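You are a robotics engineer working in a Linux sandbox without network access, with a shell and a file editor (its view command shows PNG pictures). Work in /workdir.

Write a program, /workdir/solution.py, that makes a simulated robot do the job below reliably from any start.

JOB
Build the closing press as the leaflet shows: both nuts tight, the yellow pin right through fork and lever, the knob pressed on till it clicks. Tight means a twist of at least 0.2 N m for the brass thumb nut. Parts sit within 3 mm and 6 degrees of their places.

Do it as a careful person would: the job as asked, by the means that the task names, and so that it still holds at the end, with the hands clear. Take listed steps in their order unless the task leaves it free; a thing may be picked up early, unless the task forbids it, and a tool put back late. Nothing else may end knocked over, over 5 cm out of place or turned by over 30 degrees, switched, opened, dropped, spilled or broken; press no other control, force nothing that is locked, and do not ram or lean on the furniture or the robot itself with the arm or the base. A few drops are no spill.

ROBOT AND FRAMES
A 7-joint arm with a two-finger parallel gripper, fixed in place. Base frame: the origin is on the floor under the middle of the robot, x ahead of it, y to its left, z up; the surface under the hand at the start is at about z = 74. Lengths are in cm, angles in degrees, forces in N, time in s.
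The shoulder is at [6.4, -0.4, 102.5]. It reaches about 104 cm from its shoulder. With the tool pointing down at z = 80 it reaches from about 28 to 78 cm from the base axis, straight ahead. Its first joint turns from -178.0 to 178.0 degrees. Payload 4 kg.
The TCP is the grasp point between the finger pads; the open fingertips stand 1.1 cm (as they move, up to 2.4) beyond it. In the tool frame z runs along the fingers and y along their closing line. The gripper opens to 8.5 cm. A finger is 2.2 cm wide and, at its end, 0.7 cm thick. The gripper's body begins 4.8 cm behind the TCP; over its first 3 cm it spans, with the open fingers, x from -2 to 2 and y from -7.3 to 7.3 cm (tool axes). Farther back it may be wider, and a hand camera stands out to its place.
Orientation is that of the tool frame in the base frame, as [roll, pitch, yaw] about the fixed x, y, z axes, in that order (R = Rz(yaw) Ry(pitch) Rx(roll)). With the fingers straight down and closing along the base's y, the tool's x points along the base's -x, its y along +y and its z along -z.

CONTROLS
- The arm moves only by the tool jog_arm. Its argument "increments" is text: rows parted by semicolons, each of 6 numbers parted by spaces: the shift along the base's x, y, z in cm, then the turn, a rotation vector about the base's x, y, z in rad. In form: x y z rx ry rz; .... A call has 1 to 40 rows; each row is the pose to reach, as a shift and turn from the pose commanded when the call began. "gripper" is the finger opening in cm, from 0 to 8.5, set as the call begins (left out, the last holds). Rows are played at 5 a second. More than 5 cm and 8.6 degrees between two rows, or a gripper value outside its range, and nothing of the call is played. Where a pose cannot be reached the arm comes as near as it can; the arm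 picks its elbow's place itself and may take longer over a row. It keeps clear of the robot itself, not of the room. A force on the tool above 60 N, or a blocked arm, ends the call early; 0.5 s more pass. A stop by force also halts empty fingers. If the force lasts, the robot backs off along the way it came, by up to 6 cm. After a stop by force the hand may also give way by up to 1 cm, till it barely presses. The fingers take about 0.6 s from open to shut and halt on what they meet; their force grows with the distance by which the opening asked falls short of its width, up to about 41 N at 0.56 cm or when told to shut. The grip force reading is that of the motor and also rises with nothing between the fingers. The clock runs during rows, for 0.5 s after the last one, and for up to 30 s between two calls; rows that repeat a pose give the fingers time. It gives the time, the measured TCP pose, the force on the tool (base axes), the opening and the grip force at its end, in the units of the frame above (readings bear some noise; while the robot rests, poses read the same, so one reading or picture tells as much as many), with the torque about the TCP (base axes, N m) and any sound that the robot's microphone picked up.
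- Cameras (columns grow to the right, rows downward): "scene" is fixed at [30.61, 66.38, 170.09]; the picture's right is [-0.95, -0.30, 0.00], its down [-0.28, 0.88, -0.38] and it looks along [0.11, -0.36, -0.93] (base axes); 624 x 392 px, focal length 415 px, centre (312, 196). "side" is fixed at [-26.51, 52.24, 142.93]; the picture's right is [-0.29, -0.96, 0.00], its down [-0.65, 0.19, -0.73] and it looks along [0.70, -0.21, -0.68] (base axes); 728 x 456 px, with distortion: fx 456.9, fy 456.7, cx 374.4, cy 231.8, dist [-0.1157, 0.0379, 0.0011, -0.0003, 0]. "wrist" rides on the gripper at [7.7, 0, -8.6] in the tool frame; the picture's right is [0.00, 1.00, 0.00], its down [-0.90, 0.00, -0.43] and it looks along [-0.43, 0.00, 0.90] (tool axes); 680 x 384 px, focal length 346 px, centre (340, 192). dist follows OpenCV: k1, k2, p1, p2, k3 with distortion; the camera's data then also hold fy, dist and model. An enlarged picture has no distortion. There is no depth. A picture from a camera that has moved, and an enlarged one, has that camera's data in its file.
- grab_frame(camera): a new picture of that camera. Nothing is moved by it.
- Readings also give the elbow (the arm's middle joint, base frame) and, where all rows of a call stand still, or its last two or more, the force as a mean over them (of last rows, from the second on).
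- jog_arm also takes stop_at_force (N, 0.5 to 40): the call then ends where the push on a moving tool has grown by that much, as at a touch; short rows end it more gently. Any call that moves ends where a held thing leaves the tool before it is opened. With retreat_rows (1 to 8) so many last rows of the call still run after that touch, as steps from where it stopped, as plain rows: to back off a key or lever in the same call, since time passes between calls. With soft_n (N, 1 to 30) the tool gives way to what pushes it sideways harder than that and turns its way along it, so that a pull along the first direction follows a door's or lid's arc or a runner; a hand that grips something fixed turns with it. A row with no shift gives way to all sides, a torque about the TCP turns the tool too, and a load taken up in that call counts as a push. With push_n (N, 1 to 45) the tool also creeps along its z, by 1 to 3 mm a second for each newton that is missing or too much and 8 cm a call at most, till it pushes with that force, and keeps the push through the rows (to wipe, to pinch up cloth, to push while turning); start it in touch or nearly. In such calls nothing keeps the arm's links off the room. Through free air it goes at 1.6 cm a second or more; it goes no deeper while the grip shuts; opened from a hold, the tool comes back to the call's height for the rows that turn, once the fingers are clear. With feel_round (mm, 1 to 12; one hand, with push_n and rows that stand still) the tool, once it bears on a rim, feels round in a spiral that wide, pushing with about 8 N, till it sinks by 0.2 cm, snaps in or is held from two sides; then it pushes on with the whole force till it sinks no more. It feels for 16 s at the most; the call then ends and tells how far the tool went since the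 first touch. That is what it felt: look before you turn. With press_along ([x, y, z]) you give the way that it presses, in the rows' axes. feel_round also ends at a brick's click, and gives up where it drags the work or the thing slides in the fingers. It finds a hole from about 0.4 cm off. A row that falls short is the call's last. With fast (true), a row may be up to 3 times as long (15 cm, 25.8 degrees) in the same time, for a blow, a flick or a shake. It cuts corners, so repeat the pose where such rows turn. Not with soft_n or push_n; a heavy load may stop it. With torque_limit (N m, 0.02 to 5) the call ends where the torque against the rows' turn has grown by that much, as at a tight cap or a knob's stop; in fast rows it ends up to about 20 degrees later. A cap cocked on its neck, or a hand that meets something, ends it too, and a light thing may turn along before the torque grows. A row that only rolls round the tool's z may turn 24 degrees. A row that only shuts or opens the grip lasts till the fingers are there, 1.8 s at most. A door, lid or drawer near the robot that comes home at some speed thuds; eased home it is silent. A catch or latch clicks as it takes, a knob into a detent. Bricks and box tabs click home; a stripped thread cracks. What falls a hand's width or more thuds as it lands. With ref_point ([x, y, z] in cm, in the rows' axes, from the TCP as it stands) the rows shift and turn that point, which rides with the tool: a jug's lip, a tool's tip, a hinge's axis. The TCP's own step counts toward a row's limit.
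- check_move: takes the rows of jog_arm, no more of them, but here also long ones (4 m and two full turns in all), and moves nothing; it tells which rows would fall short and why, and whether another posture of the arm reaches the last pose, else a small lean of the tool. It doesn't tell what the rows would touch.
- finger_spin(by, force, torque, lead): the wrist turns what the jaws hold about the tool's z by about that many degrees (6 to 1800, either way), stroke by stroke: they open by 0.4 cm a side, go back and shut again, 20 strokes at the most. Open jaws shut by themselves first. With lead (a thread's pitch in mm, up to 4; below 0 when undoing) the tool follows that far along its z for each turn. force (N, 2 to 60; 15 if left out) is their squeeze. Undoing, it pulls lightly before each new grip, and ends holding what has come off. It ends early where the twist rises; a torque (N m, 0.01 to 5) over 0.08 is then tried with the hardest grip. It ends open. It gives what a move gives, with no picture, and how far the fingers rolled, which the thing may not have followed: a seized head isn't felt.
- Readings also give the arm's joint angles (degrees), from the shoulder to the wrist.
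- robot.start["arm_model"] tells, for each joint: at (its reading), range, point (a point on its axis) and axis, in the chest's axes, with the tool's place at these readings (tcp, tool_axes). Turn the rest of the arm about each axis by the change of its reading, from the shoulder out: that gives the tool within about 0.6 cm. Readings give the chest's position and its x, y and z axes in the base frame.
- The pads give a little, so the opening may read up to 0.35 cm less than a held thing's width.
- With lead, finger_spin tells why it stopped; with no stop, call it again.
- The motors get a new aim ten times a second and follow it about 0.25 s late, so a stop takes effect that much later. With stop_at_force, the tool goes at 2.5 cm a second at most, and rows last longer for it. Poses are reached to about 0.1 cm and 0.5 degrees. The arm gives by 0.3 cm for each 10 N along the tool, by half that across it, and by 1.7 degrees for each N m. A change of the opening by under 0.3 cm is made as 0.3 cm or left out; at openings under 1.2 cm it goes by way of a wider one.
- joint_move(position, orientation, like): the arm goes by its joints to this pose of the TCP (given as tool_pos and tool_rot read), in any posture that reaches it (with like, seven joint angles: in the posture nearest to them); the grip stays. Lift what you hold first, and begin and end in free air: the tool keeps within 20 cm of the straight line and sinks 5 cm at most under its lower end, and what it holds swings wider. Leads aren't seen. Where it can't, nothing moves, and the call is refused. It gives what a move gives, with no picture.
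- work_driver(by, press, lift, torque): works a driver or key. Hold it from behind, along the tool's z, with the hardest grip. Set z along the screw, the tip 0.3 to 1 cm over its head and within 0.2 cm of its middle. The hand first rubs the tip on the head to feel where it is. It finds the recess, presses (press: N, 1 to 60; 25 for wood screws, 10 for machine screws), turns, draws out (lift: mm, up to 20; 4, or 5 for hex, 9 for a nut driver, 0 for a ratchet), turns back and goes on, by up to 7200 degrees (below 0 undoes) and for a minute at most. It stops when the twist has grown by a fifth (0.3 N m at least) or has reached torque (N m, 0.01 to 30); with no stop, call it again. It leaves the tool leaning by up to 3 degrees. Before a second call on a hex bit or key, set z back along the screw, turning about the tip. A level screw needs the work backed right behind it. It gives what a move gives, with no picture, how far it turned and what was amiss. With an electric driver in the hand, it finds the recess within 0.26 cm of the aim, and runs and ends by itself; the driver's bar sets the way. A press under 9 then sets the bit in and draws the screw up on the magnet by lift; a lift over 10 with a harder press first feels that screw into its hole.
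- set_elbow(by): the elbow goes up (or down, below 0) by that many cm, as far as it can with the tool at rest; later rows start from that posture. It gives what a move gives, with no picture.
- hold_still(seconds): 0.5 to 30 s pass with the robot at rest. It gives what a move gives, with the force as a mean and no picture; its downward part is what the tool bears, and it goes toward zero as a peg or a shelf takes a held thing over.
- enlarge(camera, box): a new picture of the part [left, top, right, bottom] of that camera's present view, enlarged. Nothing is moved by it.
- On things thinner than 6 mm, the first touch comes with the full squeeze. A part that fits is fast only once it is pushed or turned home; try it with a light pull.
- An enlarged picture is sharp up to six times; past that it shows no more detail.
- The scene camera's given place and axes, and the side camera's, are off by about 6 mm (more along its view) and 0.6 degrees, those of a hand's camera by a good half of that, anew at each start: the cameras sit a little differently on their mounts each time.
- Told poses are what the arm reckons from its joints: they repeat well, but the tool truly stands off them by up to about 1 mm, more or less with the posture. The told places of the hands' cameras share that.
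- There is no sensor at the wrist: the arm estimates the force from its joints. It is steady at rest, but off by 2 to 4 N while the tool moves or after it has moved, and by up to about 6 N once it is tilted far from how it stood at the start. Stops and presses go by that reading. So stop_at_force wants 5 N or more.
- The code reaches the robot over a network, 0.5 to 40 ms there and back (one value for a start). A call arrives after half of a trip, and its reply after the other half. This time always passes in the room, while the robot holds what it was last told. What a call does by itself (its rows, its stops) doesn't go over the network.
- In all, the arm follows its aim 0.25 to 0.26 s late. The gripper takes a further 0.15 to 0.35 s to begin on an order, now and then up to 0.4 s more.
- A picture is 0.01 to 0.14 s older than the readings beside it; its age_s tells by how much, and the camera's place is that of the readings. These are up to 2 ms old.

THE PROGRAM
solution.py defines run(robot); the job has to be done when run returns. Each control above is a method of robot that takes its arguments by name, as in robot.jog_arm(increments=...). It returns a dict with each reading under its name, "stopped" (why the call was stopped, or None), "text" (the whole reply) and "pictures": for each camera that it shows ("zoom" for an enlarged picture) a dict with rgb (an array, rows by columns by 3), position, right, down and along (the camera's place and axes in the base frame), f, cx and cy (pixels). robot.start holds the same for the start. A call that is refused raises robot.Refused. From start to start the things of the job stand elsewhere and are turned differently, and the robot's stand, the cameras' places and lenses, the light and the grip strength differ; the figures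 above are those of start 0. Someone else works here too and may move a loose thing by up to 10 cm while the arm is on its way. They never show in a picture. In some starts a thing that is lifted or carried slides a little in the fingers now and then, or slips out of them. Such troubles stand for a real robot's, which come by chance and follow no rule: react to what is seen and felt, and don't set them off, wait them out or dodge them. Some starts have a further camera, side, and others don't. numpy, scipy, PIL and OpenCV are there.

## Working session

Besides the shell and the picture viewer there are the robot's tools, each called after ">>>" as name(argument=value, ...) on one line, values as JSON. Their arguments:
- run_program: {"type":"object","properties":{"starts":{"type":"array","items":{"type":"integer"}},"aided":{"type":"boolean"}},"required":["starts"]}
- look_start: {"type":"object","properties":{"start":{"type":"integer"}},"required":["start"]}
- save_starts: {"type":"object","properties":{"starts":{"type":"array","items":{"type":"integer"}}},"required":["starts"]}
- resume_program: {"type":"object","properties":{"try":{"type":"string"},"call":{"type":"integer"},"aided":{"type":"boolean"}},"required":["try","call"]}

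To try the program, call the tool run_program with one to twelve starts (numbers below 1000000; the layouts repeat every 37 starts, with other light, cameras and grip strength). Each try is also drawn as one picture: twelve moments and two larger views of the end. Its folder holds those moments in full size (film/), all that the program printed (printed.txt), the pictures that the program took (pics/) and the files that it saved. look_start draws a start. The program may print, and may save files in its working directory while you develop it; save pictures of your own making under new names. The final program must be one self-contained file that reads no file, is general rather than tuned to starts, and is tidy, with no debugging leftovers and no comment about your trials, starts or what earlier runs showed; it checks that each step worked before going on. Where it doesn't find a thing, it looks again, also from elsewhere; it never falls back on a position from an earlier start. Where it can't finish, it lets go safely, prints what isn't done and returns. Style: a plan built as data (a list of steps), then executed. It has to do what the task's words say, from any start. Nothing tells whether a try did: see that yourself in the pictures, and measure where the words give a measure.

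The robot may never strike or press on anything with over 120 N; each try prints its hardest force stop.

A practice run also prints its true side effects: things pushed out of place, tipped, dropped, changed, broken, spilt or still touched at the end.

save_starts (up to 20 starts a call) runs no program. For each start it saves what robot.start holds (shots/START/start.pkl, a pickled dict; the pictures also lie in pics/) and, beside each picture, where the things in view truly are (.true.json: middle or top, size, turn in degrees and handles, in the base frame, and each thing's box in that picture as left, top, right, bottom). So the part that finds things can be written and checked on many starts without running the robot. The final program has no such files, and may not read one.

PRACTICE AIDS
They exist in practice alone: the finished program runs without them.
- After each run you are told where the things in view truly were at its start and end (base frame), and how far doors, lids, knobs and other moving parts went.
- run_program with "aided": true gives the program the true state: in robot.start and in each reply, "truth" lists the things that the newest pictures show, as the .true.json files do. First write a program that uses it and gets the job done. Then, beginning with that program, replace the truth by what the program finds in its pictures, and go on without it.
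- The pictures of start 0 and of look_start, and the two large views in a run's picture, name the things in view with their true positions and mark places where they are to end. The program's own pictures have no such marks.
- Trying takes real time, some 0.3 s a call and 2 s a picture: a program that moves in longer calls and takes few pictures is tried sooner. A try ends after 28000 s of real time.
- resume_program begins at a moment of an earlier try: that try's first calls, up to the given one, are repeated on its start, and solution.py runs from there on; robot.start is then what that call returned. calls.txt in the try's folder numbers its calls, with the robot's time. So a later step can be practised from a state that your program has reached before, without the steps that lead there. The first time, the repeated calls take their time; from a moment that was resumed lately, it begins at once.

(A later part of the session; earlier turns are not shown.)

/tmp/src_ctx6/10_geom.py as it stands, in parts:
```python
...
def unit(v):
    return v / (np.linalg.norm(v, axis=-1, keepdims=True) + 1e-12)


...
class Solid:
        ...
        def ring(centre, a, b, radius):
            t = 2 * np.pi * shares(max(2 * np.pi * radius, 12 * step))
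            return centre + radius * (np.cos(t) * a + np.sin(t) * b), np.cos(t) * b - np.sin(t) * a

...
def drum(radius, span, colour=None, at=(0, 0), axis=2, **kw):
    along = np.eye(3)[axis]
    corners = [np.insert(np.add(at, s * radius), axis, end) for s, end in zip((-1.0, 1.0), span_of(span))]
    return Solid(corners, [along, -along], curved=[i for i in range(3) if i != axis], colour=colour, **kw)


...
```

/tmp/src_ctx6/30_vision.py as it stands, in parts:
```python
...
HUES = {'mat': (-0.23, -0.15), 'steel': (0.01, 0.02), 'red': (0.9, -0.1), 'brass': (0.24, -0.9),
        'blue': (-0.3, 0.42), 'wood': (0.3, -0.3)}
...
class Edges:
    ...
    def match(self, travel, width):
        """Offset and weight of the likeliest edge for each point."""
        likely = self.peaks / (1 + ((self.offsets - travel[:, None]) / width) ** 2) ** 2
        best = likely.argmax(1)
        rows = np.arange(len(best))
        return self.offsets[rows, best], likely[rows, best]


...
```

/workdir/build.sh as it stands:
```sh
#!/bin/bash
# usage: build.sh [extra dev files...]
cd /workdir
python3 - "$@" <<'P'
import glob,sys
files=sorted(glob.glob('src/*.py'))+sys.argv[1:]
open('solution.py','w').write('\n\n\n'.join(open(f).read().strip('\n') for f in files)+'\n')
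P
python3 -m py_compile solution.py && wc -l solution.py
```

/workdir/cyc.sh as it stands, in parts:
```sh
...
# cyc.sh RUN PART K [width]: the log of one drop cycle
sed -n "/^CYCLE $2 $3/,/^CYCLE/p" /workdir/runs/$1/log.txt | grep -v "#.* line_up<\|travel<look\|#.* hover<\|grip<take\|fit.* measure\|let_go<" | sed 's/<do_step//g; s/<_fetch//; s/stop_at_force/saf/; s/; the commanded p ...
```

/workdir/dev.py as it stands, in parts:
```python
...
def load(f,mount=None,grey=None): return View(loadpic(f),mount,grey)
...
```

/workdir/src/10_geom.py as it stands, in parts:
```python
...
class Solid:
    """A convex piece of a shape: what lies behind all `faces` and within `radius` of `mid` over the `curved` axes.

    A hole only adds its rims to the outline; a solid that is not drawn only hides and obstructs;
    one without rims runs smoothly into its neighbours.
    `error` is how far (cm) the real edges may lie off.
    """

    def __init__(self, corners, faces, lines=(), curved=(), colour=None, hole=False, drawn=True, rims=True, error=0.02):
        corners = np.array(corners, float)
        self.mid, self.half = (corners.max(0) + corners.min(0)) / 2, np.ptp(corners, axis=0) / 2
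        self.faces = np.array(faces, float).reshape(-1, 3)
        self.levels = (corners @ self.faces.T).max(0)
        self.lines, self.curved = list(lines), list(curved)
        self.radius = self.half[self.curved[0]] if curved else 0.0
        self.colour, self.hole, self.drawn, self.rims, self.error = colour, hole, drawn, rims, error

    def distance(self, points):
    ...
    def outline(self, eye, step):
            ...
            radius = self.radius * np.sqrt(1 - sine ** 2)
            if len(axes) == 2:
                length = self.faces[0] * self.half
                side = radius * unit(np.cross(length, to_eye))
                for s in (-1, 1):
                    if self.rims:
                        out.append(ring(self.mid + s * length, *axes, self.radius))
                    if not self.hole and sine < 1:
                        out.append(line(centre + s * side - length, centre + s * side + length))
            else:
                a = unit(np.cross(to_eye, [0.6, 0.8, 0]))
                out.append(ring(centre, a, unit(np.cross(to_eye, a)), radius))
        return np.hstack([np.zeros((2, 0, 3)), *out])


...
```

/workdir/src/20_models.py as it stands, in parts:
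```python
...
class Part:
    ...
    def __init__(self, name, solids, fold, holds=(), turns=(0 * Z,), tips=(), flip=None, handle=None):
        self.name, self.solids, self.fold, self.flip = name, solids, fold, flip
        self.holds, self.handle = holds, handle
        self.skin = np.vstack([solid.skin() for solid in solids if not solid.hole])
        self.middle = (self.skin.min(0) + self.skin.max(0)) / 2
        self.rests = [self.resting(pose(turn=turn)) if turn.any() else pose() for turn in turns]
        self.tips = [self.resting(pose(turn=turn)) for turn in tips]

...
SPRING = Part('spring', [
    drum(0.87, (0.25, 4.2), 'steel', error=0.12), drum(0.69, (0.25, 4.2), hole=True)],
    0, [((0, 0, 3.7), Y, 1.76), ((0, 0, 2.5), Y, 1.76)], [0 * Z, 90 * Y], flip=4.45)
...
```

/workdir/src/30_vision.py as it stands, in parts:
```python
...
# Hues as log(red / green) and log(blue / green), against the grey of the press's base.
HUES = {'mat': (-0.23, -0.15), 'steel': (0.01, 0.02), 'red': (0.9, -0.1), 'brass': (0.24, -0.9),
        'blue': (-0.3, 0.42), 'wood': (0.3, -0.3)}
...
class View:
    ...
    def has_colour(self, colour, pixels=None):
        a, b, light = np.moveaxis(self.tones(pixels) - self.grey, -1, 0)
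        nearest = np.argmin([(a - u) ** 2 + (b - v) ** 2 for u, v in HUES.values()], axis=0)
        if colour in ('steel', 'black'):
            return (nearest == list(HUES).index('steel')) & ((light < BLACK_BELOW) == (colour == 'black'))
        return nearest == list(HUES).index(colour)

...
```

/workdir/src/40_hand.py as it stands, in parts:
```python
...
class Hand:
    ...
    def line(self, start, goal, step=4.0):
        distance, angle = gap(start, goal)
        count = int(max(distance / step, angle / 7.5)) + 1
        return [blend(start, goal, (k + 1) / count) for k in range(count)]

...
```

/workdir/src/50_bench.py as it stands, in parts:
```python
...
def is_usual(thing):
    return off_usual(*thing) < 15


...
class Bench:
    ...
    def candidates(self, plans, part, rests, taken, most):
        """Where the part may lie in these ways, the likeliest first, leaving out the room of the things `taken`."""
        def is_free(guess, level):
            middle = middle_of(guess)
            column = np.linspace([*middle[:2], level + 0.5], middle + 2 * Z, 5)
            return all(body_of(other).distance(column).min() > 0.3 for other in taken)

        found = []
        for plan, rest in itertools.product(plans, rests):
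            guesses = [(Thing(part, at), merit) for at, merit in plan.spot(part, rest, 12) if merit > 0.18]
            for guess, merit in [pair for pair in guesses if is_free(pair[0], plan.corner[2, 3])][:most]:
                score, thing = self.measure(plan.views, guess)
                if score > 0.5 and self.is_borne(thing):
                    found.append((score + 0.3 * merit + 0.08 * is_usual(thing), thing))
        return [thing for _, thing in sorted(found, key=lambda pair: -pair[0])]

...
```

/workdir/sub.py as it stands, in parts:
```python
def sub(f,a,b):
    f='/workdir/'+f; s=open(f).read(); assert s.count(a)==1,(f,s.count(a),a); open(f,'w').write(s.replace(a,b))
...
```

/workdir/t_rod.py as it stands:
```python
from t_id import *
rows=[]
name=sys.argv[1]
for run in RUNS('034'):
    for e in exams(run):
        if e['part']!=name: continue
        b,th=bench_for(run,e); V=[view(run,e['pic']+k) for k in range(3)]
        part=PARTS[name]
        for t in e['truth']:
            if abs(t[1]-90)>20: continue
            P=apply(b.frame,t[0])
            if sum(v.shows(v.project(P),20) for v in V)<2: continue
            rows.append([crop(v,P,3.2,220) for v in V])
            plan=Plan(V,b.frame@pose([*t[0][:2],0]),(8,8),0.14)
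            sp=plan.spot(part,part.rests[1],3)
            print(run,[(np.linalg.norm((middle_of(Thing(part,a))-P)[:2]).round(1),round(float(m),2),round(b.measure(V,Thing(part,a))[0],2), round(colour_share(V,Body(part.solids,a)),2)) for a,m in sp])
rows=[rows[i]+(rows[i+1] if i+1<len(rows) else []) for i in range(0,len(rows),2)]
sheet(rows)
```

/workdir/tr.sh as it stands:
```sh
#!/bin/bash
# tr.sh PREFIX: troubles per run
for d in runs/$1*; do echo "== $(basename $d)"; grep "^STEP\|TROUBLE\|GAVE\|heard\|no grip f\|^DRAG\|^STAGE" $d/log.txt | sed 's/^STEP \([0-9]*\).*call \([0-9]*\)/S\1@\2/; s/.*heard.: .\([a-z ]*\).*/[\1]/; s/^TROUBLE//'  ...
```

View /workdir/v/a.png

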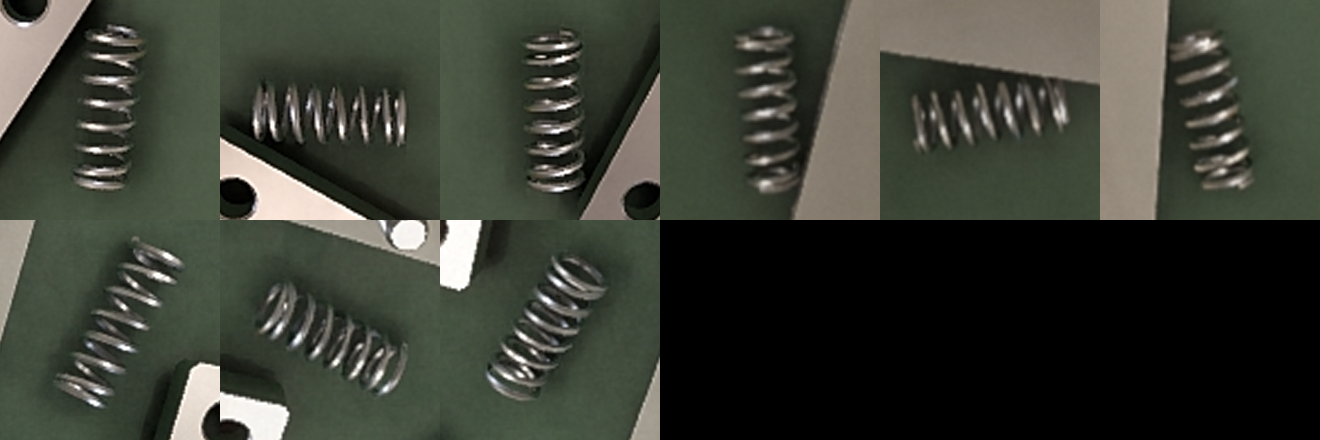

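```bash
cd /workdir && cat sub.py && python3 - <<'E'
from sub import *
sub(G,'''    one without rims runs smoothly into its neighbours.
''','''    one without rims runs smoothly into its neighbours; `coils` show as rings from the side.
''')
sub(G,'''    def __init__(self, corners, faces, lines=(), curved=(), colour=None, hole=False, drawn=True, rims=True, error=0.02):
''','''    def __init__(self, corners, faces, lines=(), curved=(), colour=None,
                 hole=False, drawn=True, rims=True, coils=0, error=0.02):
''')
sub(G,'''        self.colour, self.hole, self.drawn, self.rims, self.error = colour, hole, drawn, rims, error
''','''        self.colour, self.hole, self.drawn = colour, hole, drawn
        self.rims, self.coils, self.error = rims, coils, error
''')
sub(G,'''                        out.append(line(centre + s * side - length, centre + s * side + length))
''','''                        out.append(line(centre + s * side - length, centre + s * side + length))
                if abs(unit(eye - self.mid) @ self.faces[0]) < 0.45:
                    out += [ring(self.mid + s * length, *axes, self.radius)
                            for s in np.linspace(-1, 1, self.coils + 2)[1:-1]]
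''')
sub(M,"drum(0.87, (0.25, 4.2), 'steel', error=0.12)","drum(0.87, (0.25, 4.2), 'steel', coils=7, error=0.12)")
sub(B,"score + 0.3 * merit + 0.08 * is_usual(thing)","score + 0.8 * merit + 0.12 * is_usual(thing)")
E
python3 t_rod.py spring | sed 's/np.float64//g'; python3 t_id.py 034 spring "push rod" spacer | sed 's/np.int64//g'
```

```text
def sub(f,a,b):
    f='/workdir/'+f; s=open(f).read(); assert s.count(a)==1,(f,s.count(a),a); open(f,'w').write(s.replace(a,b))
def cut(f,a,e,b=''):
    f='/workdir/'+f; s=open(f).read(); i=s.index(a); j=s.index(e,i+1) if e else len(s); open(f,'w').write(s[:i]+b+s[j:])
G,M,V,S,H,B,R,U,L=['src/10_geom.py','src/20_models.py','src/30_vision.py','src/35_spot.py','src/40_hand.py','src/50_bench.py','src/60_grip.py','src/70_build.py','x/log.py']
034_start15 [((3.4), 0.25, 0.21, 0.96), ((0.3), 0.24, 0.74, 0.36), ((3.2), 0.23, 0.34, 0.87)]
034_start19 [((0.4), 0.26, 0.68, 0.48), ((8.5), 0.26, 0.38, 0.74), ((3.8), 0.25, 0.16, 1.0)]
034_start26 [((6.9), 0.28, 0.29, 0.99), ((6.1), 0.28, 0.2, 1.0), ((4.2), 0.26, 0.27, 0.83)]
start12 spring OK 0.93 [-17.1  -1.3   2.3] 0 [([-17.0, -1.3, 2.2], 0), ([-14.5, -1.8, 2.2], 0)] [(3), (3)] 3s
start12 spacer OK 0.86 [-0.3 -6.4  1.3] 90 [([-0.3, -6.5, 1.2], 90), ([-24.6, 7.3, 1.0], 0)] [(2), (0)] 2s
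start12 push rod OK 0.63 [-0.6  9.5  0.6] 90 [([-0.7, 9.4, 0.6], 90)] [(3)] 3s
start15 spring BAD 0.59 [-30.8  -1.5   2.2] 0 [([-21.7, -1.5, 0.8], 90), ([2.4, 5.5, 2.2], 0)] [(3), (0)] 2s
start15 spacer OK 0.92 [-5.7 -7.7  1.1] 0 [([-5.6, -7.6, 1.0], 0), ([1.6, -23.2, 1.0], 0)] [(3), (2)] 2s
start15 push rod OK 0.76 [15.9 13.5  0.6] 90 [([15.8, 13.4, 0.6], 90)] [(3)] 2s
start19 spring OK 0.95 [2.5 5.7 2.2] 0 [([2.4, 5.8, 2.2], 0), ([-2.8, -5.9, 0.8], 90)] [(2), (3)] 3s
start19 spacer OK 0.87 [-10.6   4.4   1.1] 0 [([6.5, -7.6, 1.0], 0), ([-10.6, 4.5, 1.0], 180)] [(0), (3)] 3s
start19 push rod OK 0.72 [-2.7  6.7  0.6] 90 [([-2.7, 6.5, 0.6], 90)] [(3)] 3s
start21 spring OK 0.87 [-15.1  -4.2   2.2] 0 [([1.3, -3.3, 3.8], 0), ([-15.0, -4.0, 2.2], 0)] [(3), (1)] 2s
start21 spacer OK 0.87 [  0.2 -16.6   1.1] 0 [([0.2, -16.5, 1.0], 0), ([-2.6, 7.3, 1.0], 0)] [(3), (1)] 2s
start21 push rod BAD 0.68 [ 1.2 -3.2  3.5] 0 [([3.6, 10.1, 0.6], 90)] [(3)] 2s
start22 spring OK 0.95 [-5.8 -5.6  2.3] 0 [([-6.3, 5.4, 2.3], 0), ([-5.7, -5.6, 2.3], 0)] [(2), (3)] 3s
start22 spacer BAD 0.54 [-3.4  8.6  1.2] 90 [([-3.2, 8.4, 1.3], 90), ([-27.2, -7.7, 1.1], 0)] [(3), (0)] 2s
start22 push rod OK 0.71 [-11.5   3.1   0.6] 90 [([-11.3, 2.8, 0.7], 90)] [(3)] 3s
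start25 spring OK 0.93 [-3.  10.6  2.2] 0 [([3.8, 6.9, 2.2], 0), ([-3.0, 10.6, 2.2], 0)] [(1), (2)] 2s
start25 spacer OK 0.91 [-1.2  6.3  1.1] 0 [([-21.1, -21.7, 1.0], 0), ([-1.1, 6.3, 1.0], 0)] [(0), (3)] 3s
start25 push rod OK 0.85 [ 1.3 -0.4  1.8] 81 [([1.3, -0.5, 1.9], 74)] [(3)] 3s
start26 spring BAD 0.29 [-10.2  -0.6   2.2] 0 [([-2.3, -7.8, 0.8], 90), ([8.7, -10.7, 2.2], 0)] [(3), (0)] 3s
start26 spacer OK 0.89 [-9.8 -2.7  1. ] 0 [([-9.8, -2.6, 1.0], 0), ([-6.4, 7.0, 1.0], 0)] [(3), (3)] 3s
start26 push rod BAD 0.80 [  8.5 -10.6   2. ] 0 [([-2.5, -1.7, 2.2], 90)] [(3)] 3s
start27 spacer OK 0.90 [-11.   -6.4   1. ] 0 [([-11.7, -3.0, 1.0], 0), ([-11.1, -6.4, 1.0], 0)] [(3), (3)] 3s
start27 push rod OK 0.67 [11.8 -2.4  0.6] 90 [([11.6, -2.3, 0.6], 90)] [(3)] 3s
```

```bash
cd /workdir && python3 - <<'E'
from sub import *
sub(V,"'steel': (0.01, 0.02)","'grey': (0.01, 0.02)")
sub(V,"(nearest == list(HUES).index('steel'))","(nearest == list(HUES).index('grey'))")
sub(M,"'steel', coils=7,","'grey', coils=12,")
E
python3 t_rod.py spring | sed 's/np.float64//g'; python3 t_id.py 034 spring | sed 's/np.int64//g'; cat t_sv.py
```

```text
034_start15 [((0.0), 0.34, 0.72, 0.51), ((3.9), 0.21, 0.38, 0.72), ((3.6), 0.2, 0.14, 0.99)]
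034_start19 [((0.3), 0.36, 0.68, 0.65), ((8.5), 0.26, 0.38, 0.76), ((8.5), 0.21, 0.32, 0.55)]
034_start26 [((0.2), 0.29, 0.74, 0.68), ((9.5), 0.27, 0.5, 0.96), ((4.4), 0.25, 0.21, 0.9)]
start12 spring OK 0.93 [-17.1  -1.3   2.3] 0 [([-17.0, -1.3, 2.2], 0), ([-14.5, -1.8, 2.2], 0)] [(3), (3)] 2s
start15 spring OK 0.70 [-21.7  -1.5   0.8] 90 [([-21.7, -1.5, 0.8], 90), ([2.4, 5.5, 2.2], 0)] [(3), (0)] 3s
start19 spring OK 0.95 [2.5 5.7 2.2] 0 [([2.4, 5.8, 2.2], 0), ([-2.8, -5.9, 0.8], 90)] [(2), (3)] 3s
start21 spring OK 0.87 [-15.1  -4.2   2.2] 0 [([1.3, -3.3, 3.8], 0), ([-15.0, -4.0, 2.2], 0)] [(3), (1)] 2s
start22 spring OK 0.95 [-5.8 -5.6  2.3] 0 [([-6.3, 5.4, 2.3], 0), ([-5.7, -5.6, 2.3], 0)] [(2), (3)] 3s
start25 spring OK 0.93 [-3.  10.6  2.2] 0 [([3.8, 6.9, 2.2], 0), ([-3.0, 10.6, 2.2], 0)] [(1), (2)] 2s
start26 spring OK 0.73 [-2.4 -7.9  0.9] 90 [([-2.3, -7.8, 0.8], 90), ([8.7, -10.7, 2.2], 0)] [(3), (0)] 3s
from dev import *
L=pickle.load(open('layouts.pkl','rb'))
for run in sys.argv[1:]:
    s=int(run.split('start')[1])%37
    b,V=scan_of(run); b.scan=lambda *a:V
    b.survey([st.part for st in PLAN]); out=[]
    for t in L[s][1]:
        if t['name'] in KIND:
            c=[np.linalg.norm((middle_of(x)-t['centre'])[:2]) for x in b.loose if x.part is KIND[t['name']]]
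            if not c or min(c)>0.45: out.append((t['name'],t['centre'],round(min(c),1) if c else None))
    print(run,len(b.loose),out,flush=True)
```

```bash
cd /workdir && python3 - <<'E'
import re,glob,collections,numpy as np,pickle
S=collections.defaultdict(list)
for f in sorted(glob.glob('runs/032*/log.txt')):
    L=[l for l in open(f) if re.match(r' fit\d+ (measure|examine|identify)',l)]
    for l in L:
        m=re.match(r' fit\d+ \w+ (.*) score ([\d.]+) n(\d+) d.*truth-fit \[(.*?)\] tilt (\S+)',l)
        if m and np.linalg.norm(np.array(m[4].split(),float))<0.4: S[m[1]].append(float(m[2]))
for k,v in S.items(): print(k,len(v),np.sort(v)[:4],np.median(v))
out=pickle.load(open('/tmp/rank.pkl','rb'))
for p in sorted({o['part'] for o in out}):
    f=lambda c:np.round(sorted(o['s'] for o in out if o['part']==p and c(o)),2)
    print(p,'true usual',f(lambda o:o['ok'] and o['u'])[:3],'true other',f(lambda o:o['ok'] and not o['u'])[:3],'false usual',f(lambda o:o['d']>2 and o['u'])[-4:],'false other',f(lambda o:o['d']>2 and not o['u'])[-4:])
E
```

```text
die 22 [0.85 0.86 0.91 0.92] 0.97
spring 40 [0.83 0.83 0.87 0.88] 0.92
ram bar 40 [0.1  0.11 0.2  0.22] 0.87
punch 18 [0.8  0.83 0.89 0.89] 0.94
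spacer 38 [0.76 0.77 0.79 0.79] 0.88
bridge 20 [0.76 0.77 0.81 0.82] 0.92
thumb nut 38 [0.86 0.86 0.87 0.88] 0.92
push rod 28 [0.72 0.72 0.72 0.73] 0.79
lever 20 [0.77 0.78 0.79 0.79] 0.86
pin 31 [0.65 0.66 0.66 0.67] 0.79
knob 22 [0.81 0.82 0.82 0.83] 0.875
bridge true usual [0.85 0.87 0.9 ] true other [] false usual [] false other []
die true usual [0.79 0.83 0.97] true other [0.77 0.87 0.97] false usual [] false other []
knob true usual [0.8  0.85] true other [] false usual [0.47 0.48 0.55 0.62] false other []
lever true usual [0.71 0.81 0.86] true other [0.76 0.82 0.84] false usual [0.47 0.57] false other [0.49 0.49 0.53 0.54]
pin true usual [0.7  0.7  0.77] true other [0.58] false usual [0.47 0.5  0.54 0.55] false other [0.49 0.49 0.55 0.58]
punch true usual [0.92] true other [0.78 0.78 0.85] false usual [0.54 0.55 0.6 ] false other [0.67 0.68 0.71 0.71]
push rod true usual [] true other [0.64 0.64 0.68] false usual [0.78 0.79 0.8  0.84] false other [0.55 0.56 0.56 0.61]
ram bar true usual [0.76 0.83 0.88] true other [0.78 0.87] false usual [0.49 0.49 0.65 0.74] false other [0.54 0.55 0.56 0.6 ]
spacer true usual [0.87 0.87 0.87] true other [0.54 0.86] false usual [0.75] false other [0.51]
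spring true usual [0.84 0.87 0.92] true other [] false usual [0.47 0.48 0.55 0.59] false other [0.56 0.58 0.67 0.67]
thumb nut true usual [0.88 0.88 0.88] true other [0.93 0.97] false usual [0.48] false other [0.45 0.46 0.52 0.54]
```

```bash
cd /workdir && ./build.sh x/log.py
```

```text
1872 solution.py
```

>>> run_program(starts=[6,17,14,13,16,19,20,24,36], aided=true)

```text
start 6: the program ran to its end; ended at 1416 s after 613 calls; force stops 0; side effects: none; picture: runs/035_start6/film.png
truly, at the start (base frame, cm): brass die middle [49.9, 36.4, 75.1], turned 65.0 degrees; ram bar middle [21.2, 49.1, 74.7], turned -73.0 degrees; black punch middle [68.0, 33.0, 75.9], turned 17.0 degrees; blue bridge middle [47.1, 26.7, 76.5], turned 136.0 degrees; push rod middle [38.7, 39.2, 75.9], turned -120.0 degrees; steel lever middle [33.5, 41.6, 75.4], turned 138.0 degrees; yellow pivot pin middle [62.9, 41.0, 74.6], turned 77.0 degrees; return spring middle [50.8, 54.5, 76.2], turned -141.0 degrees; red spacer middle [36.7, 65.1, 75.0], turned -59.0 degrees; return spring middle [51.4, 49.7, 76.2], turned -29.0 degrees; red spacer middle [28.8, 64.8, 75.0], turned 108.0 degrees; black ball knob middle [37.0, 24.6, 75.3], turned -41.0 degrees; brass thumb nut middle [25.4, 58.7, 74.7], turned 35.0 degrees; brass thumb nut middle [36.4, 51.9, 74.7], turned -34.0 degrees; pin rack middle [65.7, 34.7, 75.1], turned -38.0 degrees
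truly, at the end (base frame, cm): brass die middle [46.3, 47.1, 75.9], turned -45.0 degrees; ram bar middle [46.3, 47.1, 80.8], turned -45.0 degrees; black punch middle [46.3, 47.0, 80.6], turned 33.0 degrees; blue bridge middle [47.5, 48.3, 86.1], turned -45.0 degrees; push rod middle [46.3, 47.1, 84.4], turned -120.0 degrees; steel lever middle [45.4, 46.2, 87.7], turned -45.0 degrees; yellow pivot pin middle [49.7, 49.3, 87.4], turned -45.0 degrees; return spring middle [42.4, 50.9, 77.8], turned -128.0 degrees; red spacer middle [50.2, 43.1, 82.5], turned -74.0 degrees; return spring middle [50.2, 43.1, 77.8], turned -13.0 degrees; red spacer middle [42.4, 50.9, 82.5], turned -176.0 degrees; black ball knob middle [41.5, 42.2, 88.9], turned -38.0 degrees; brass thumb nut middle [42.4, 50.9, 85.7], turned -32.0 degrees; brass thumb nut middle [50.2, 43.2, 85.7], turned 108.0 degrees; pin rack middle [65.7, 34.7, 75.1], turned -38.0 degrees
real 846 cpu 101 pics 194

start 17: the program ran to its end; ended at 1642 s after 695 calls; force stops 0; side effects: none; picture: runs/035_start17/film.png
truly, at the start (base frame, cm): brass die middle [49.0, 44.6, 75.1], turned 70.0 degrees; ram bar middle [31.4, 37.9, 74.7], turned 135.0 degrees; black punch middle [52.1, 23.9, 75.9], turned -154.0 degrees; blue bridge middle [34.3, 20.8, 76.5], turned 47.0 degrees; push rod middle [46.1, 18.0, 75.9], turned 112.0 degrees; steel lever middle [14.3, 38.0, 75.4], turned 55.0 degrees; yellow pivot pin middle [40.2, 35.5, 75.5], turned -27.0 degrees; return spring middle [29.6, 63.8, 76.2], turned -128.0 degrees; red spacer middle [35.2, 58.2, 75.0], turned -43.0 degrees; return spring middle [43.5, 46.4, 76.2], turned -24.0 degrees; red spacer middle [22.3, 60.9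, 75.0], turned -53.0 degrees; black ball knob middle [24.4, 36.3, 75.3], turned 149.0 degrees; brass thumb nut middle [22.1, 50.1, 74.7], turned -94.0 degrees; brass thumb nut middle [30.7, 54.3, 74.7], turned -44.0 degrees; grey outlet spout middle [10.4, 66.7, 78.3], turned -45.0 degrees; red catch cup middle [2.5, 59.0, 76.4], turned -45.0 degrees
truly, at the end (base frame, cm): brass die middle [35.7, 43.5, 75.9], turned 135.0 degrees; ram bar middle [35.7, 43.5, 80.8], turned 135.0 degrees; black punch middle [35.8, 43.5, 80.6], turned -145.0 degrees; blue bridge middle [37.0, 44.7, 86.1], turned -45.0 degrees; push rod middle [35.7, 43.5, 84.4], turned 126.0 degrees; steel lever middle [34.9, 42.6, 87.7], turned -45.0 degrees; yellow pivot pin middle [39.1, 45.7, 87.4], turned -46.0 degrees; return spring middle [31.8, 47.4, 77.8], turned -144.0 degrees; red spacer middle [39.6, 39.5, 82.5], turned -64.0 degrees; return spring middle [39.6, 39.6, 77.8], turned -34.0 degrees; red spacer middle [31.9, 47.4, 82.5], turned -68.0 degrees; black ball knob middle [30.9, 38.7, 89.0], turned 118.0 degrees; brass thumb nut middle [31.8, 47.4, 85.7], turned -177.0 degrees; brass thumb nut middle [39.6, 39.6, 85.7], turned 7.0 degrees; pin rack middle [50.6, 32.9, 75.1], turned -45.0 degrees; leaflet middle [54.4, 62.1, 87.3], turned -46.0 degrees
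real 975 cpu 178 pics 229

start 14: the program ran to its end; ended at 1477 s after 637 calls; force stops 0; side effects: none; picture: runs/035_start14/film.png
truly, at the start (base frame, cm): brass die middle [58.0, 31.7, 75.1], turned -131.0 degrees; ram bar middle [35.0, 69.7, 74.7], turned 125.0 degrees; black punch middle [55.7, 51.7, 75.9], turned 30.0 degrees; blue bridge middle [42.8, 26.6, 76.5], turned -87.0 degrees; push rod middle [31.0, 46.9, 75.9], turned 159.0 degrees; steel lever middle [27.1, 44.5, 75.4], turned 43.0 degrees; yellow pivot pin middle [52.4, 42.2, 74.6], turned -140.0 degrees; return spring middle [30.5, 51.6, 76.2], turned 93.0 degrees; red spacer middle [19.8, 44.5, 75.0], turned 100.0 degrees; return spring middle [12.9, 48.6, 76.2], turned 99.0 degrees; red spacer middle [31.8, 58.2, 75.0], turned -55.0 degrees; black ball knob middle [32.9, 32.7, 75.3], turned 72.0 degrees; brass thumb nut middle [23.4, 60.8, 74.7], turned 156.0 degrees; brass thumb nut middle [49.0, 53.9, 74.7], turned -155.0 degrees; pin rack middle [57.6, 40.0, 75.1], turned -45.0 degrees
truly, at the end (base frame, cm): brass die middle [42.8, 50.6, 75.9], turned 135.0 degrees; ram bar middle [42.8, 50.6, 80.8], turned 135.0 degrees; black punch middle [42.8, 50.6, 80.6], turned 78.0 degrees; blue bridge middle [43.9, 51.8, 86.1], turned -45.0 degrees; push rod middle [42.7, 50.6, 84.4], turned 128.0 degrees; steel lever middle [41.8, 49.7, 87.7], turned -44.0 degrees; yellow pivot pin middle [46.0, 52.9, 87.4], turned -45.0 degrees; return spring middle [38.9, 54.5, 77.8], turned 83.0 degrees; red spacer middle [46.6, 46.7, 82.5], turned 70.0 degrees; return spring middle [46.7, 46.7, 77.8], turned 73.0 degrees; red spacer middle [38.8, 54.4, 82.5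], turned -131.0 degrees; black ball knob middle [37.9, 45.7, 89.0], turned 74.0 degrees; brass thumb nut middle [38.9, 54.5, 85.7], turned 87.0 degrees; brass thumb nut middle [46.7, 46.7, 85.7], turned -172.0 degrees; pin rack middle [57.6, 40.0, 75.1], turned -46.0 degrees; leaflet middle [61.3, 69.0, 87.3], turned -48.0 degrees
real 888 cpu 111 pics 211

start 13: the program ran to its end; ended at 1508 s after 597 calls; force stops 0; side effects: none; picture: runs/035_start13/film.png
truly, at the start (base frame, cm): brass die middle [45.8, -15.1, 75.1], turned 72.0 degrees; ram bar middle [40.1, 10.4, 74.7], turned -89.0 degrees; black punch middle [27.1, -5.9, 75.9], turned 144.0 degrees; blue bridge middle [34.1, -25.2, 76.5], turned -117.0 degrees; push rod middle [59.5, 2.6, 75.9], turned 88.0 degrees; steel lever middle [31.0, -0.9, 75.4], turned 1.0 degrees; yellow pivot pin middle [60.6, -9.2, 74.6], turned -142.0 degrees; return spring middle [52.2, 21.1, 76.2], turned -159.0 degrees; red spacer middle [56.5, -14.6, 75.0], turned 143.0 degrees; return spring middle [63.5, 13.1, 76.2], turned 118.0 degrees; red spacer middle [30.5, 12.3, 75.0], turned -12.0 degrees; black ball knob middle [37.9, -12.1, 75.3], turned 59.0 degrees; brass thumb nut middle [55.4, 5.0, 74.7], turned -80.0 degrees; brass thumb nut middle [42.9, 0.4, 74.7], turned -177.0 degrees; pin rack middle [54.0, -22.5, 75.1], turned -90.0 degrees; leaflet middle [77.1, -4.3, 87.3], turned -91.0 degrees
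truly, at the end (base frame, cm): brass die middle [51.0, -4.5, 75.9], turned 90.0 degrees; ram bar middle [51.0, -4.5, 80.8], turned 90.0 degrees; black punch middle [51.0, -4.5, 80.6], turned 159.0 degrees; blue bridge middle [52.7, -4.6, 86.1], turned -90.0 degrees; push rod middle [51.0, -4.6, 84.4], turned 57.0 degrees; steel lever middle [49.7, -4.5, 87.7], turned -91.0 degrees; yellow pivot pin middle [55.0, -5.3, 87.4], turned -91.0 degrees; return spring middle [51.0, -10.0, 77.8], turned -79.0 degrees; red spacer middle [51.0, -10.0, 82.5], turned -145.0 degrees; return spring middle [51.0, 1.0, 77.8], turned 62.0 degrees; red spacer middle [51.0, 1.0, 82.5], turned -42.0 degrees; black ball knob middle [44.2, -4.5, 89.0], turned 73.0 degrees; brass thumb nut middle [51.0, -10.0, 85.7], turned 170.0 degrees; brass thumb nut middle [51.0, 1.0, 85.7], turned -3.0 degrees; pin rack middle [54.0, -22.5, 75.1], turned -90.0 degrees; leaflet middle [77.1, -4.3, 87.3], turned -91.0 degrees
real 877 cpu 105 pics 183

start 16: the program ran to its end; ended at 1662 s after 720 calls; force stops 0; side effects: none; picture: runs/035_start16/film.png
truly, at the start (base frame, cm): brass die middle [43.8, 33.3, 75.1], turned -53.0 degrees; ram bar middle [59.7, 23.8, 74.7], turned -114.0 degrees; black punch middle [63.1, -1.8, 75.9], turned -58.0 degrees; blue bridge middle [51.0, -7.0, 76.5], turned 60.0 degrees; push rod middle [79.0, 21.2, 75.9], turned 18.0 degrees; steel lever middle [49.8, 21.7, 75.4], turned 162.0 degrees; yellow pivot pin middle [72.8, 2.4, 74.6], turned 117.0 degrees; return spring middle [77.3, 40.1, 76.2], turned 169.0 degrees; red spacer middle [69.4, 22.4, 75.0], turned 125.0 degrees; return spring middle [80.5, 28.2, 76.2],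 turned -170.0 degrees; red spacer middle [49.6, 34.3, 75.0], turned -170.0 degrees; black ball knob middle [56.3, 12.6, 75.3], turned -58.0 degrees; brass thumb nut middle [68.2, 36.1, 74.7], turned -16.0 degrees; brass thumb nut middle [76.5, 11.8, 74.7], turned -39.0 degrees; pin rack middle [69.0, -7.5, 75.1], turned -90.0 degrees
truly, at the end (base frame, cm): brass die middle [66.0, 10.5, 75.9], turned -90.0 degrees; ram bar middle [66.0, 10.5, 80.8], turned -90.0 degrees; black punch middle [66.0, 10.6, 80.6], turned -88.0 degrees; blue bridge middle [67.8, 10.5, 86.1], turned -90.0 degrees; push rod middle [66.0, 10.5, 84.4], turned -71.0 degrees; steel lever middle [64.8, 10.6, 87.7], turned -90.0 degrees; yellow pivot pin middle [70.0, 9.8, 87.4], turned -91.0 degrees; return spring middle [66.0, 5.0, 77.8], turned 102.0 degrees; red spacer middle [66.0, 5.0, 82.5], turned 95.0 degrees; return spring middle [66.0, 16.0, 77.8], turned 169.0 degrees; red spacer middle [66.0, 16.0, 82.5], turned 159.0 degrees; black ball knob middle [59.2, 10.6, 89.0], turned -74.0 degrees; brass thumb nut middle [66.0, 16.0, 85.7], turned 81.0 degrees; brass thumb nut middle [66.0, 5.0, 85.7], turned 0.0 degrees; pin rack middle [69.0, -7.5, 75.1], turned -90.0 degrees
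real 1026 cpu 185 pics 240

start 19: the program ran to its end; ended at 1316 s after 550 calls; force stops 0; side effects: none; picture: runs/035_start19/film.png
truly, at the start (base frame, cm): brass die middle [22.5, 22.9, 75.1], turned -42.0 degrees; ram bar middle [18.1, 47.4, 74.7], turned -46.0 degrees; black punch middle [40.4, 47.3, 75.9], turned -87.0 degrees; blue bridge middle [38.7, 16.3, 76.5], turned -126.0 degrees; push rod middle [46.3, 47.1, 75.9], turned -29.0 degrees; steel lever middle [13.0, 40.2, 75.4], turned 93.0 degrees; yellow pivot pin middle [56.7, 21.7, 74.6], turned 98.0 degrees; return spring middle [45.0, 42.2, 76.2], turned 15.0 degrees; red spacer middle [38.4, 29.9, 75.0], turned -72.0 degrees; return spring middle [32.3, 31.9, 76.2], turned -125.0 degrees; red spacer middle [30.2, 53.2, 75.0], turned -8.0 degrees; black ball knob middle [24.2, 38.8, 75.3], turned 56.0 degrees; brass thumb nut middle [25.5, 55.8, 74.7], turned 43.0 degrees; brass thumb nut middle [35.1, 56.2, 74.7], turned -34.0 degrees; grey outlet spout middle [13.9, 63.2, 78.3], turned -45.0 degrees; red catch cup middle [6.0, 55.5, 76.4], turned -45.0 degrees
truly, at the end (base frame, cm): brass die middle [39.2, 40.0, 75.9], turned -45.0 degrees; ram bar middle [39.2, 40.0, 80.8], turned -45.0 degrees; black punch middle [39.2, 40.0, 80.6], turned -102.0 degrees; blue bridge middle [40.5, 41.1, 86.1], turned -45.0 degrees; push rod middle [39.3, 39.9, 84.4], turned -119.0 degrees; steel lever middle [38.4, 39.0, 87.7], turned -44.0 degrees; yellow pivot pin middle [42.6, 42.2, 87.4], turned -45.0 degrees; return spring middle [43.1, 36.1, 77.8], turned -45.0 degrees; red spacer middle [35.3, 43.8, 82.5], turned -42.0 degrees; return spring middle [35.3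, 43.9, 77.8], turned -99.0 degrees; red spacer middle [43.1, 36.1, 82.5], turned -24.0 degrees; black ball knob middle [34.5, 35.0, 89.0], turned 42.0 degrees; brass thumb nut middle [43.1, 36.1, 85.7], turned -28.0 degrees; brass thumb nut middle [35.3, 43.9, 85.7], turned -85.0 degrees; pin rack middle [54.1, 29.4, 75.1], turned -45.0 degrees; leaflet middle [58.9, 59.6, 87.3], turned -46.0 degrees
real 772 cpu 78 pics 176

start 20: the program ran to its end; ended at 2616 s after 1157 calls; force stops 0; side effects: none; picture: runs/035_start20/film.png
truly, at the start (base frame, cm): brass die middle [36.1, 36.9, 75.1], turned 167.0 degrees; ram bar middle [24.0, 53.7, 74.7], turned -45.0 degrees; black punch middle [31.6, 43.3, 75.9], turned -174.0 degrees; blue bridge middle [44.7, 28.5, 76.5], turned -169.0 degrees; push rod middle [28.4, 31.6, 75.9], turned -175.0 degrees; steel lever middle [17.2, 52.5, 75.4], turned 38.0 degrees; yellow pivot pin middle [56.3, 55.2, 74.6], turned -54.0 degrees; return spring middle [39.3, 64.2, 76.2], turned -24.0 degrees; red spacer middle [12.7, 46.7, 75.0], turned 159.0 degrees; return spring middle [37.7, 47.7, 76.2], turned 23.0 degrees; red spacer middle [37.6, 82.8, 75.0], turned -139.0 degrees; black ball knob middle [23.7, 40.1, 75.3], turned -108.0 degrees; brass thumb nut middle [30.0, 69.6, 74.7], turned -24.0 degrees; brass thumb nut middle [30.0, 58.9, 74.7], turned 5.0 degrees; red catch cup middle [9.5, 66.1, 76.4], turned -45.0 degrees; white thumb nut middle [0.3, 68.2, 74.7], turned -45.0 degrees
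truly, at the end (base frame, cm): brass die middle [42.7, 50.6, 75.9], turned -45.0 degrees; ram bar middle [42.8, 50.6, 80.8], turned -45.0 degrees; black punch middle [42.8, 50.6, 80.6], turned 170.0 degrees; blue bridge middle [44.0, 51.8, 86.1], turned -45.0 degrees; push rod middle [42.8, 50.6, 84.4], turned -57.0 degrees; steel lever middle [41.9, 49.7, 87.7], turned -45.0 degrees; yellow pivot pin middle [46.1, 52.9, 87.4], turned -45.0 degrees; return spring middle [38.9, 54.5, 77.8], turned -18.0 degrees; red spacer middle [38.9, 54.5, 82.5], turned 129.0 degrees; return spring middle [46.7, 46.6, 77.8], turned -34.0 degrees; red spacer middle [46.6, 46.7, 82.5], turned -163.0 degrees; black ball knob middle [38.0, 45.8, 88.9], turned -124.0 degrees; brass thumb nut middle [38.9, 54.5, 85.7], turned -73.0 degrees; brass thumb nut middle [46.7, 46.7, 85.7], turned -91.0 degrees; pin rack middle [57.6, 40.0, 75.1], turned -45.0 degrees
real 1622 cpu 499 pics 436

start 24: the program ran to its end; ended at 1319 s after 507 calls; force stops 0; side effects: none; picture: runs/035_start24/film.png
truly, at the start (base frame, cm): brass die middle [47.5, -2.4, 75.1], turned -131.0 degrees; ram bar middle [40.5, -17.6, 74.7], turned -133.0 degrees; black punch middle [50.4, -41.9, 75.9], turned 132.0 degrees; blue bridge middle [15.8, -30.7, 76.5], turned 101.0 degrees; push rod middle [59.7, -26.3, 75.9], turned -178.0 degrees; steel lever middle [37.3, -9.4, 75.4], turned 106.0 degrees; yellow pivot pin middle [51.2, -36.7, 74.6], turned 6.0 degrees; return spring middle [42.2, -39.3, 76.2], turned -111.0 degrees; red spacer middle [56.4, -17.4, 75.0], turned -176.0 degrees; return spring middle [34.1, -30.2, 76.2], turned -160.0 degrees; red spacer middle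 [22.9, -39.7, 75.0], turned -176.0 degrees; black ball knob middle [27.6, -27.6, 75.3], turned 175.0 degrees; brass thumb nut middle [44.2, 3.0, 74.7], turned 19.0 degrees; brass thumb nut middle [47.1, -24.0, 74.8], turned -83.0 degrees; pin rack middle [29.4, -47.0, 75.1], turned -135.0 degrees; leaflet middle [63.7, -48.7, 87.3], turned -131.0 degrees
truly, at the end (base frame, cm): brass die middle [39.9, -32.1, 75.9], turned -135.0 degrees; ram bar middle [40.0, -32.2, 80.8], turned -135.0 degrees; black punch middle [40.0, -32.2, 80.6], turned 86.0 degrees; blue bridge middle [41.2, -33.4, 86.1], turned -135.0 degrees; push rod middle [40.0, -32.1, 84.4], turned 167.0 degrees; steel lever middle [39.1, -31.3, 87.7], turned -135.0 degrees; yellow pivot pin middle [42.3, -35.5, 87.4], turned -135.0 degrees; return spring middle [43.9, -28.3, 77.8], turned -75.0 degrees; red spacer middle [36.1, -36.0, 82.5], turned 154.0 degrees; return spring middle [36.1, -36.1, 77.8], turned -145.0 degrees; red spacer middle [43.9, -28.3, 82.5], turned -161.0 degrees; black ball knob middle [35.2, -27.4, 88.9], turned -80.0 degrees; brass thumb nut middle [43.8, -28.3, 85.7], turned -58.0 degrees; brass thumb nut middle [36.1, -36.1, 85.7], turned 165.0 degrees; pin rack middle [29.4, -47.0, 75.1], turned -135.0 degrees; leaflet middle [63.7, -48.7, 87.3], turned -131.0 degrees
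real 788 cpu 72 pics 158

start 36: the program ran to its end; ended at 1346 s after 544 calls; force stops 0; side effects: none; picture: runs/035_start36/film.png
truly, at the start (base frame, cm): brass die middle [20.3, 31.3, 75.1], turned 123.0 degrees; ram bar middle [19.2, 54.0, 74.7], turned -45.0 degrees; black punch middle [41.4, 34.4, 75.9], turned -104.0 degrees; blue bridge middle [43.4, 24.0, 76.5], turned 42.0 degrees; push rod middle [24.1, 58.3, 75.9], turned 145.0 degrees; steel lever middle [10.5, 53.6, 75.4], turned -129.0 degrees; yellow pivot pin middle [45.5, 53.0, 74.6], turned 55.0 degrees; return spring middle [22.4, 65.9, 76.2], turned 48.0 degrees; red spacer middle [47.3, 45.2, 75.0], turned -88.0 degrees; return spring middle [33.8, 41.0, 76.2], turned -34.0 degrees; red spacer middle [38.7, 38.3, 75.0], turned 23.0 degrees; black ball knob middle [18.0, 40.5, 75.3], turned -5.0 degrees; brass thumb nut middle [20.2, 71.0, 74.7], turned 50.0 degrees; brass thumb nut middle [38.8, 59.6, 74.7], turned -18.0 degrees; pin rack middle [50.5, 40.0, 75.1], turned -45.0 degrees
truly, at the end (base frame, cm): brass die middle [35.7, 50.6, 75.9], turned 135.0 degrees; ram bar middle [35.7, 50.6, 80.8], turned -45.0 degrees; black punch middle [35.7, 50.6, 80.6], turned -102.0 degrees; blue bridge middle [37.0, 51.8, 86.1], turned -46.0 degrees; push rod middle [35.7, 50.6, 84.4], turned 83.0 degrees; steel lever middle [34.8, 49.7, 87.7], turned -46.0 degrees; yellow pivot pin middle [39.1, 52.8, 87.4], turned -46.0 degrees; return spring middle [39.6, 46.7, 77.8], turned 36.0 degrees; red spacer middle [39.6, 46.6, 82.5], turned -73.0 degrees; return spring middle [31.8, 54.4, 77.8], turned -56.0 degrees; red spacer middle [31.8, 54.4, 82.5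], turned 39.0 degrees; black ball knob middle [30.8, 45.8, 88.9], turned -29.0 degrees; brass thumb nut middle [31.8, 54.5, 85.7], turned 147.0 degrees; brass thumb nut middle [39.6, 46.7, 85.7], turned -124.0 degrees; pin rack middle [50.5, 40.0, 75.1], turned -45.0 degrees; leaflet middle [49.8, 73.0, 87.3], turned -54.0 degrees
real 850 cpu 135 pics 174
```

```bash
cd /workdir && ./tr.sh 035 700; ls runs/035_start6 | head -40 | tr '\n' ' '; echo; tail -3 runs/035_start6/calls.txt | cut -c1-300; cat runs/035_start6/printed.txt | tail -5
```

```text
== 035_start13
 S7@243; the part slipped out of the fingers; S12@466; no grip fetch pin; STAGE pin [-20. -3.75 0. ]; S13@556; [snap];

== 035_start14
 STAGE thumb nut [-24.25 -15. 0. ]; S0@85; [thud]; the part slipped out of the fingers; S12@496; STAGE pin [-24. -18. 0.]; the part slipped out of the fingers; S13@597; [snap];

== 035_start16
 STAGE thumb nut [ 5. -16.25 0. ]; S10@431; no grip fetch push rod; STAGE push rod [ 19.5 -16.75 0. ]; S12@532; no grip fetch pin; STAGE pin [-24.25 -18. 0. ]; the part slipped out of the fingers; no grip fetch pin; STAGE pin [-24.25 -18. 0. ]; S13@682; [snap];

== 035_start17
 DRAG ram bar [ 2.5 -4.33 0. ]; DRAG ram bar [ 0.52 -1.93 0. ]; DRAG pin None; the fingers have no room at the pin; DRAG pin [ 1.5 -2.6 0. ]; STAGE pin [-22.25 -12.25 0. ]; S3@265; the ram bar is no longer where it was; S12@591; [thud]; the part slipped out of the fingers; S13@658; [snap];

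== 035_start19
 S10@378; no grip fetch push rod; STAGE push rod [-21.5 -7.5 0. ]; S13@513; [snap];

== 035_start20
 S7@272; the part slipped out of the fingers; no grip fetch bridge; STAGE bridge [ 4.75 -16.5 0. ]; S10@484; no grip fetch push rod; STAGE push rod [ 13.75 -18. 0. ]; the push rod is no longer where it was; no grip fetch push rod; STAGE push rod [ 13.75 -18. 0. ]; the push rod is no longer where it was; no grip fetch push rod; STAGE push rod [ 13.75 -18. 0. ]; the push rod is no longer where it was; no grip fetch push rod; STAGE push rod [ 14.25 -18. 0. ]; the push rod is no longer where it was; no grip fetch push rod; STAGE push rod [ 13.75 -18. 0. ]; the push rod is no longer where it was; no grip fetch push rod; STAGE push rod [ 14.25 -18. 0. ]; the push rod is no longer where it was; no 

== 035_start24
 S13@468; [snap];

== 035_start36
 S12@434; no grip fetch pin; STAGE pin [-24.5 -17.75 0. ]; DRAG pin [ 3. -5.2 0. ]; S13@507; [snap];

== 035_start6
 S0@44; STAGE die [ 2.25 -17. 0. ]; S11@467; no grip fetch lever; STAGE lever [-18.75 -11.75 0. ]; S13@573; [snap];

calls.txt film film.png fits.pkl log.txt nogrip.pkl pics printed.txt solution.py state_0.pkl state_1.pkl state_10.pkl state_11.pkl state_12.pkl state_13.pkl state_14.pkl state_2.pkl state_3.pkl state_4.pkl state_5.pkl state_6.pkl state_7.pkl state_8.pkl state_9.pkl 
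610 1413.6 s set_elbow
611 1413.6 s enlarge
612 1415.6 s jog_arm
real 846 cpu 101 pics 194
```

```bash
cd /workdir && sed -n '/^STEP 10/,/^STEP 11/p' runs/035_start20/log.txt | grep -v "#.* line_up<\|let_go<\|travel<look\|#.* take<\|#.* hover<\|grip<take\|^DONE" | sed 's/<do_step//g; s/  */ /g' | cut -c1-170 | awk 'NR<=24 || NR>=118' | head -70
```

```text
STEP 10 push rod into the bridge call 484
 fit155 measure push rod score 0.28 n262 d[-0.02 -0.19 0. ] r[0. 0. 0.] truth-fit [-2.42 0.43 -1.36] tilt 90 yaw -96.0
 fit156 measure push rod score 0.32 n263 d[ 0.09 -0.04 -0.07] r[ 5.9 -1.7 -0. ] truth-fit [-2.52 0.29 -1.29] tilt 90 yaw -96.0
 fit157 measure push rod score 0.80 n268 d[ 0. 0. -0.01] r[ 0. 0. -0.1] truth-fit [ 0.01 -0.35 0.05] tilt 90 yaw -96.0
 fit158 measure push rod score 0.80 n269 d[ 0.01 -0. -0.03] r[ 0.1 0.8 -0.2] truth-fit [ 0.01 -0.35 0.07] tilt 90 yaw -96.0
 no grip fetch push rod
 grip shift push rod cost 10 pick [114. 0. -0.] place [114. -0. -0.] r 37.201 18156 cpu 0.002
STAGE push rod [ 13.75 -18. 0. ]
 grip shift push rod cost 111 pick [-60. 43. 25.] place [-87. -40. -2.] r 39.161 18156 cpu 1.344
 fit159 hover push rod score 0.37 n316 d[ 0.01 -0.17 -0. ] r[-0. 0. 0.1] truth-fit [-0. -0.18 0.05] tilt 90 yaw -96.0
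TROUBLE the push rod is no longer where it was
 fit160 measure push rod score 0.79 n276 d[-0.04 0.02 -0.05] r[ 0. 0. -0.2] truth-fit [ 0.05 -0.37 0.1 ] tilt 90 yaw -96.0
 fit161 measure push rod score 0.79 n278 d[-0.04 0.01 -0.1 ] r[ 0. -0. -0.2] truth-fit [ 0.05 -0.36 0.15] tilt 90 yaw -96.0
 fit162 measure push rod score 0.79 n276 d[-0.01 -0. -0.04] r[-0. 0. -0.2] truth-fit [ 0.05 -0.37 0.12] tilt 90 yaw -96.0
 fit163 measure push rod score 0.79 n276 d[-0. -0.01 -0.07] r[-0. -0.2 -0.2] truth-fit [ 0.04 -0.36 0.16] tilt 90 yaw -96.0
 no grip fetch push rod
 grip shift push rod cost 10 pick [114. 0. -0.] place [114. -0. -0.] r 37.201 18148 cpu 0.002
STAGE push rod [ 13.75 -18. 0. ]
 grip shift push rod cost 111 pick [-60. 43. 25.] place [-87. -40. -2.] r 39.146 18148 cpu 1.316
 fit164 hover push rod score 0.43 n321 d[-0.06 -0.22 0. ] r[ 0. -0. -0.1] truth-fit [ 0.11 -0.15 0.1 ] tilt 90 yaw -96.0
TROUBLE the push rod is no longer where it was
 fit165 measure push rod score 0.78 n277 d[ 0.02 -0.01 -0.03] r[-0. 0. -0.3] truth-fit [ 0.02 -0.36 0.13] tilt 90 yaw -96.0
 fit166 measure push rod score 0.78 n274 d[ 0.03 -0.01 -0.06] r[ 0. 0.5 -0.4] truth-fit [ 0.02 -0.36 0.16] tilt 90 yaw -96.0
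 fit167 measure push rod score 0.78 n277 d[-0. -0. -0.04] r[ 0. -0. -0.2] truth-fit [ 0.02 -0.36 0.12] tilt 90 yaw -96.0
 fit215 check_hold push rod score 0.92 n273 d[ 0.04 -0.04 -0.14] r[-1. 0.2 0. ] inhand err [ 0.03 0.06 -0. ] at [0.07 0.05 3. ] tilt 179
 fit216 check_hold push rod score 0.95 n270 d[0.01 0.01 0.01] r[-0. 0. 0.] inhand err [-0.04 -0. 0.02] at [ 0.01 -0. 3.03] tilt 180
 fit217 check_hold push rod score 0.95 n268 d[0.01 0.01 0.02] r[-0. 0. 0.] inhand err [-0.04 -0. 0.01] at [ 0.01 -0. 3.03] tilt 180
 fit218 host_in bridge score 0.90 n311 d[0.02 0.05 0.01] r[ 0. 0. -0.3] truth-fit [-0.02 -0.06 -0.04] tilt 0 yaw -45.0
 #846 t1949 advance<work_in<insert {'stop_at_force': 7} p[42.8, 50.56, 87.47] F[-2.4, -0.9, 2.3] w1.15 q3=-3 q7=-10 
left -0.022
 fit219 host_in bridge score 0.94 n380 d[-0.04 -0. 0.03] r[ 0. 0. -0.2] truth-fit [ 0.06 -0.06 -0.05] tilt 0 yaw -45.0
 fit220 host_in bridge score 0.93 n426 d[ 0.08 -0. 0. ] r[ 0. 0. -0.2] truth-fit [-0.02 0.02 -0.02] tilt 0 yaw -45.0
 fit221 inspect push rod score 0.88 n122 d[-0.03 -0. 0. ] r[ 0.1 -0. -0. ] truth-fit [ 0.05 -0.03 -0.07] tilt 180 yaw -57.0
verdict (array([0.02, 0.03, 0. ]), np.float64(0.10632940260732993))
STEP 11 lever into the fork call 853
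```

```bash
cd /workdir && cat show.py && python3 show.py 035_start20 157 159 164
```

```text
"""show.py run idx... : overlays of logged fits"""
from dev import *
PARTS={p.name:p for p in [BASE]+PLAINEST_FIRST}
def fingers_body(w,P):
    h=Hand.__new__(Hand); h.opening=w; h.tool=P; return h.fingers()
def getfit(run,i):
    D=pickle.load(open(f'/workdir/runs/{run}/fits.pkl','rb')); f=D['fits'][i]
    fs=sorted(glob.glob(f'/workdir/runs/{run}/pics/*zoom.png'),key=lambda s:int(os.path.basename(s).split('_')[0]))
    V=[]
    for n,c in zip(f['pics'],f['cams']):
        v=load(fs[n-1+(len(fs)-D.get("pics",len(fs)))],None,f['grey']); v.pose=c; V.append(v)
    O=[Body(PARTS[n].solids,p) if isinstance(n,str) else fingers_body(n,p) for n,p in f['others']]
    return f,V,O,PARTS[f['part']]
if __name__=='__main__':
    run=sys.argv[1]; ims=[];lab=[]
    for a in sys.argv[2:]:
        if '_' in a: run=a; continue
        f,V,O,part=getfit(run,int(a))
        for v in V: ims.append(draw(v,[Body(part.solids,f['fit'][0])],O)); lab.append(f"{run} {a} {f['who']} {f['fit'][1]:.2f}")
    mont(ims,3,'/workdir/v/a.png',1,lab)
```

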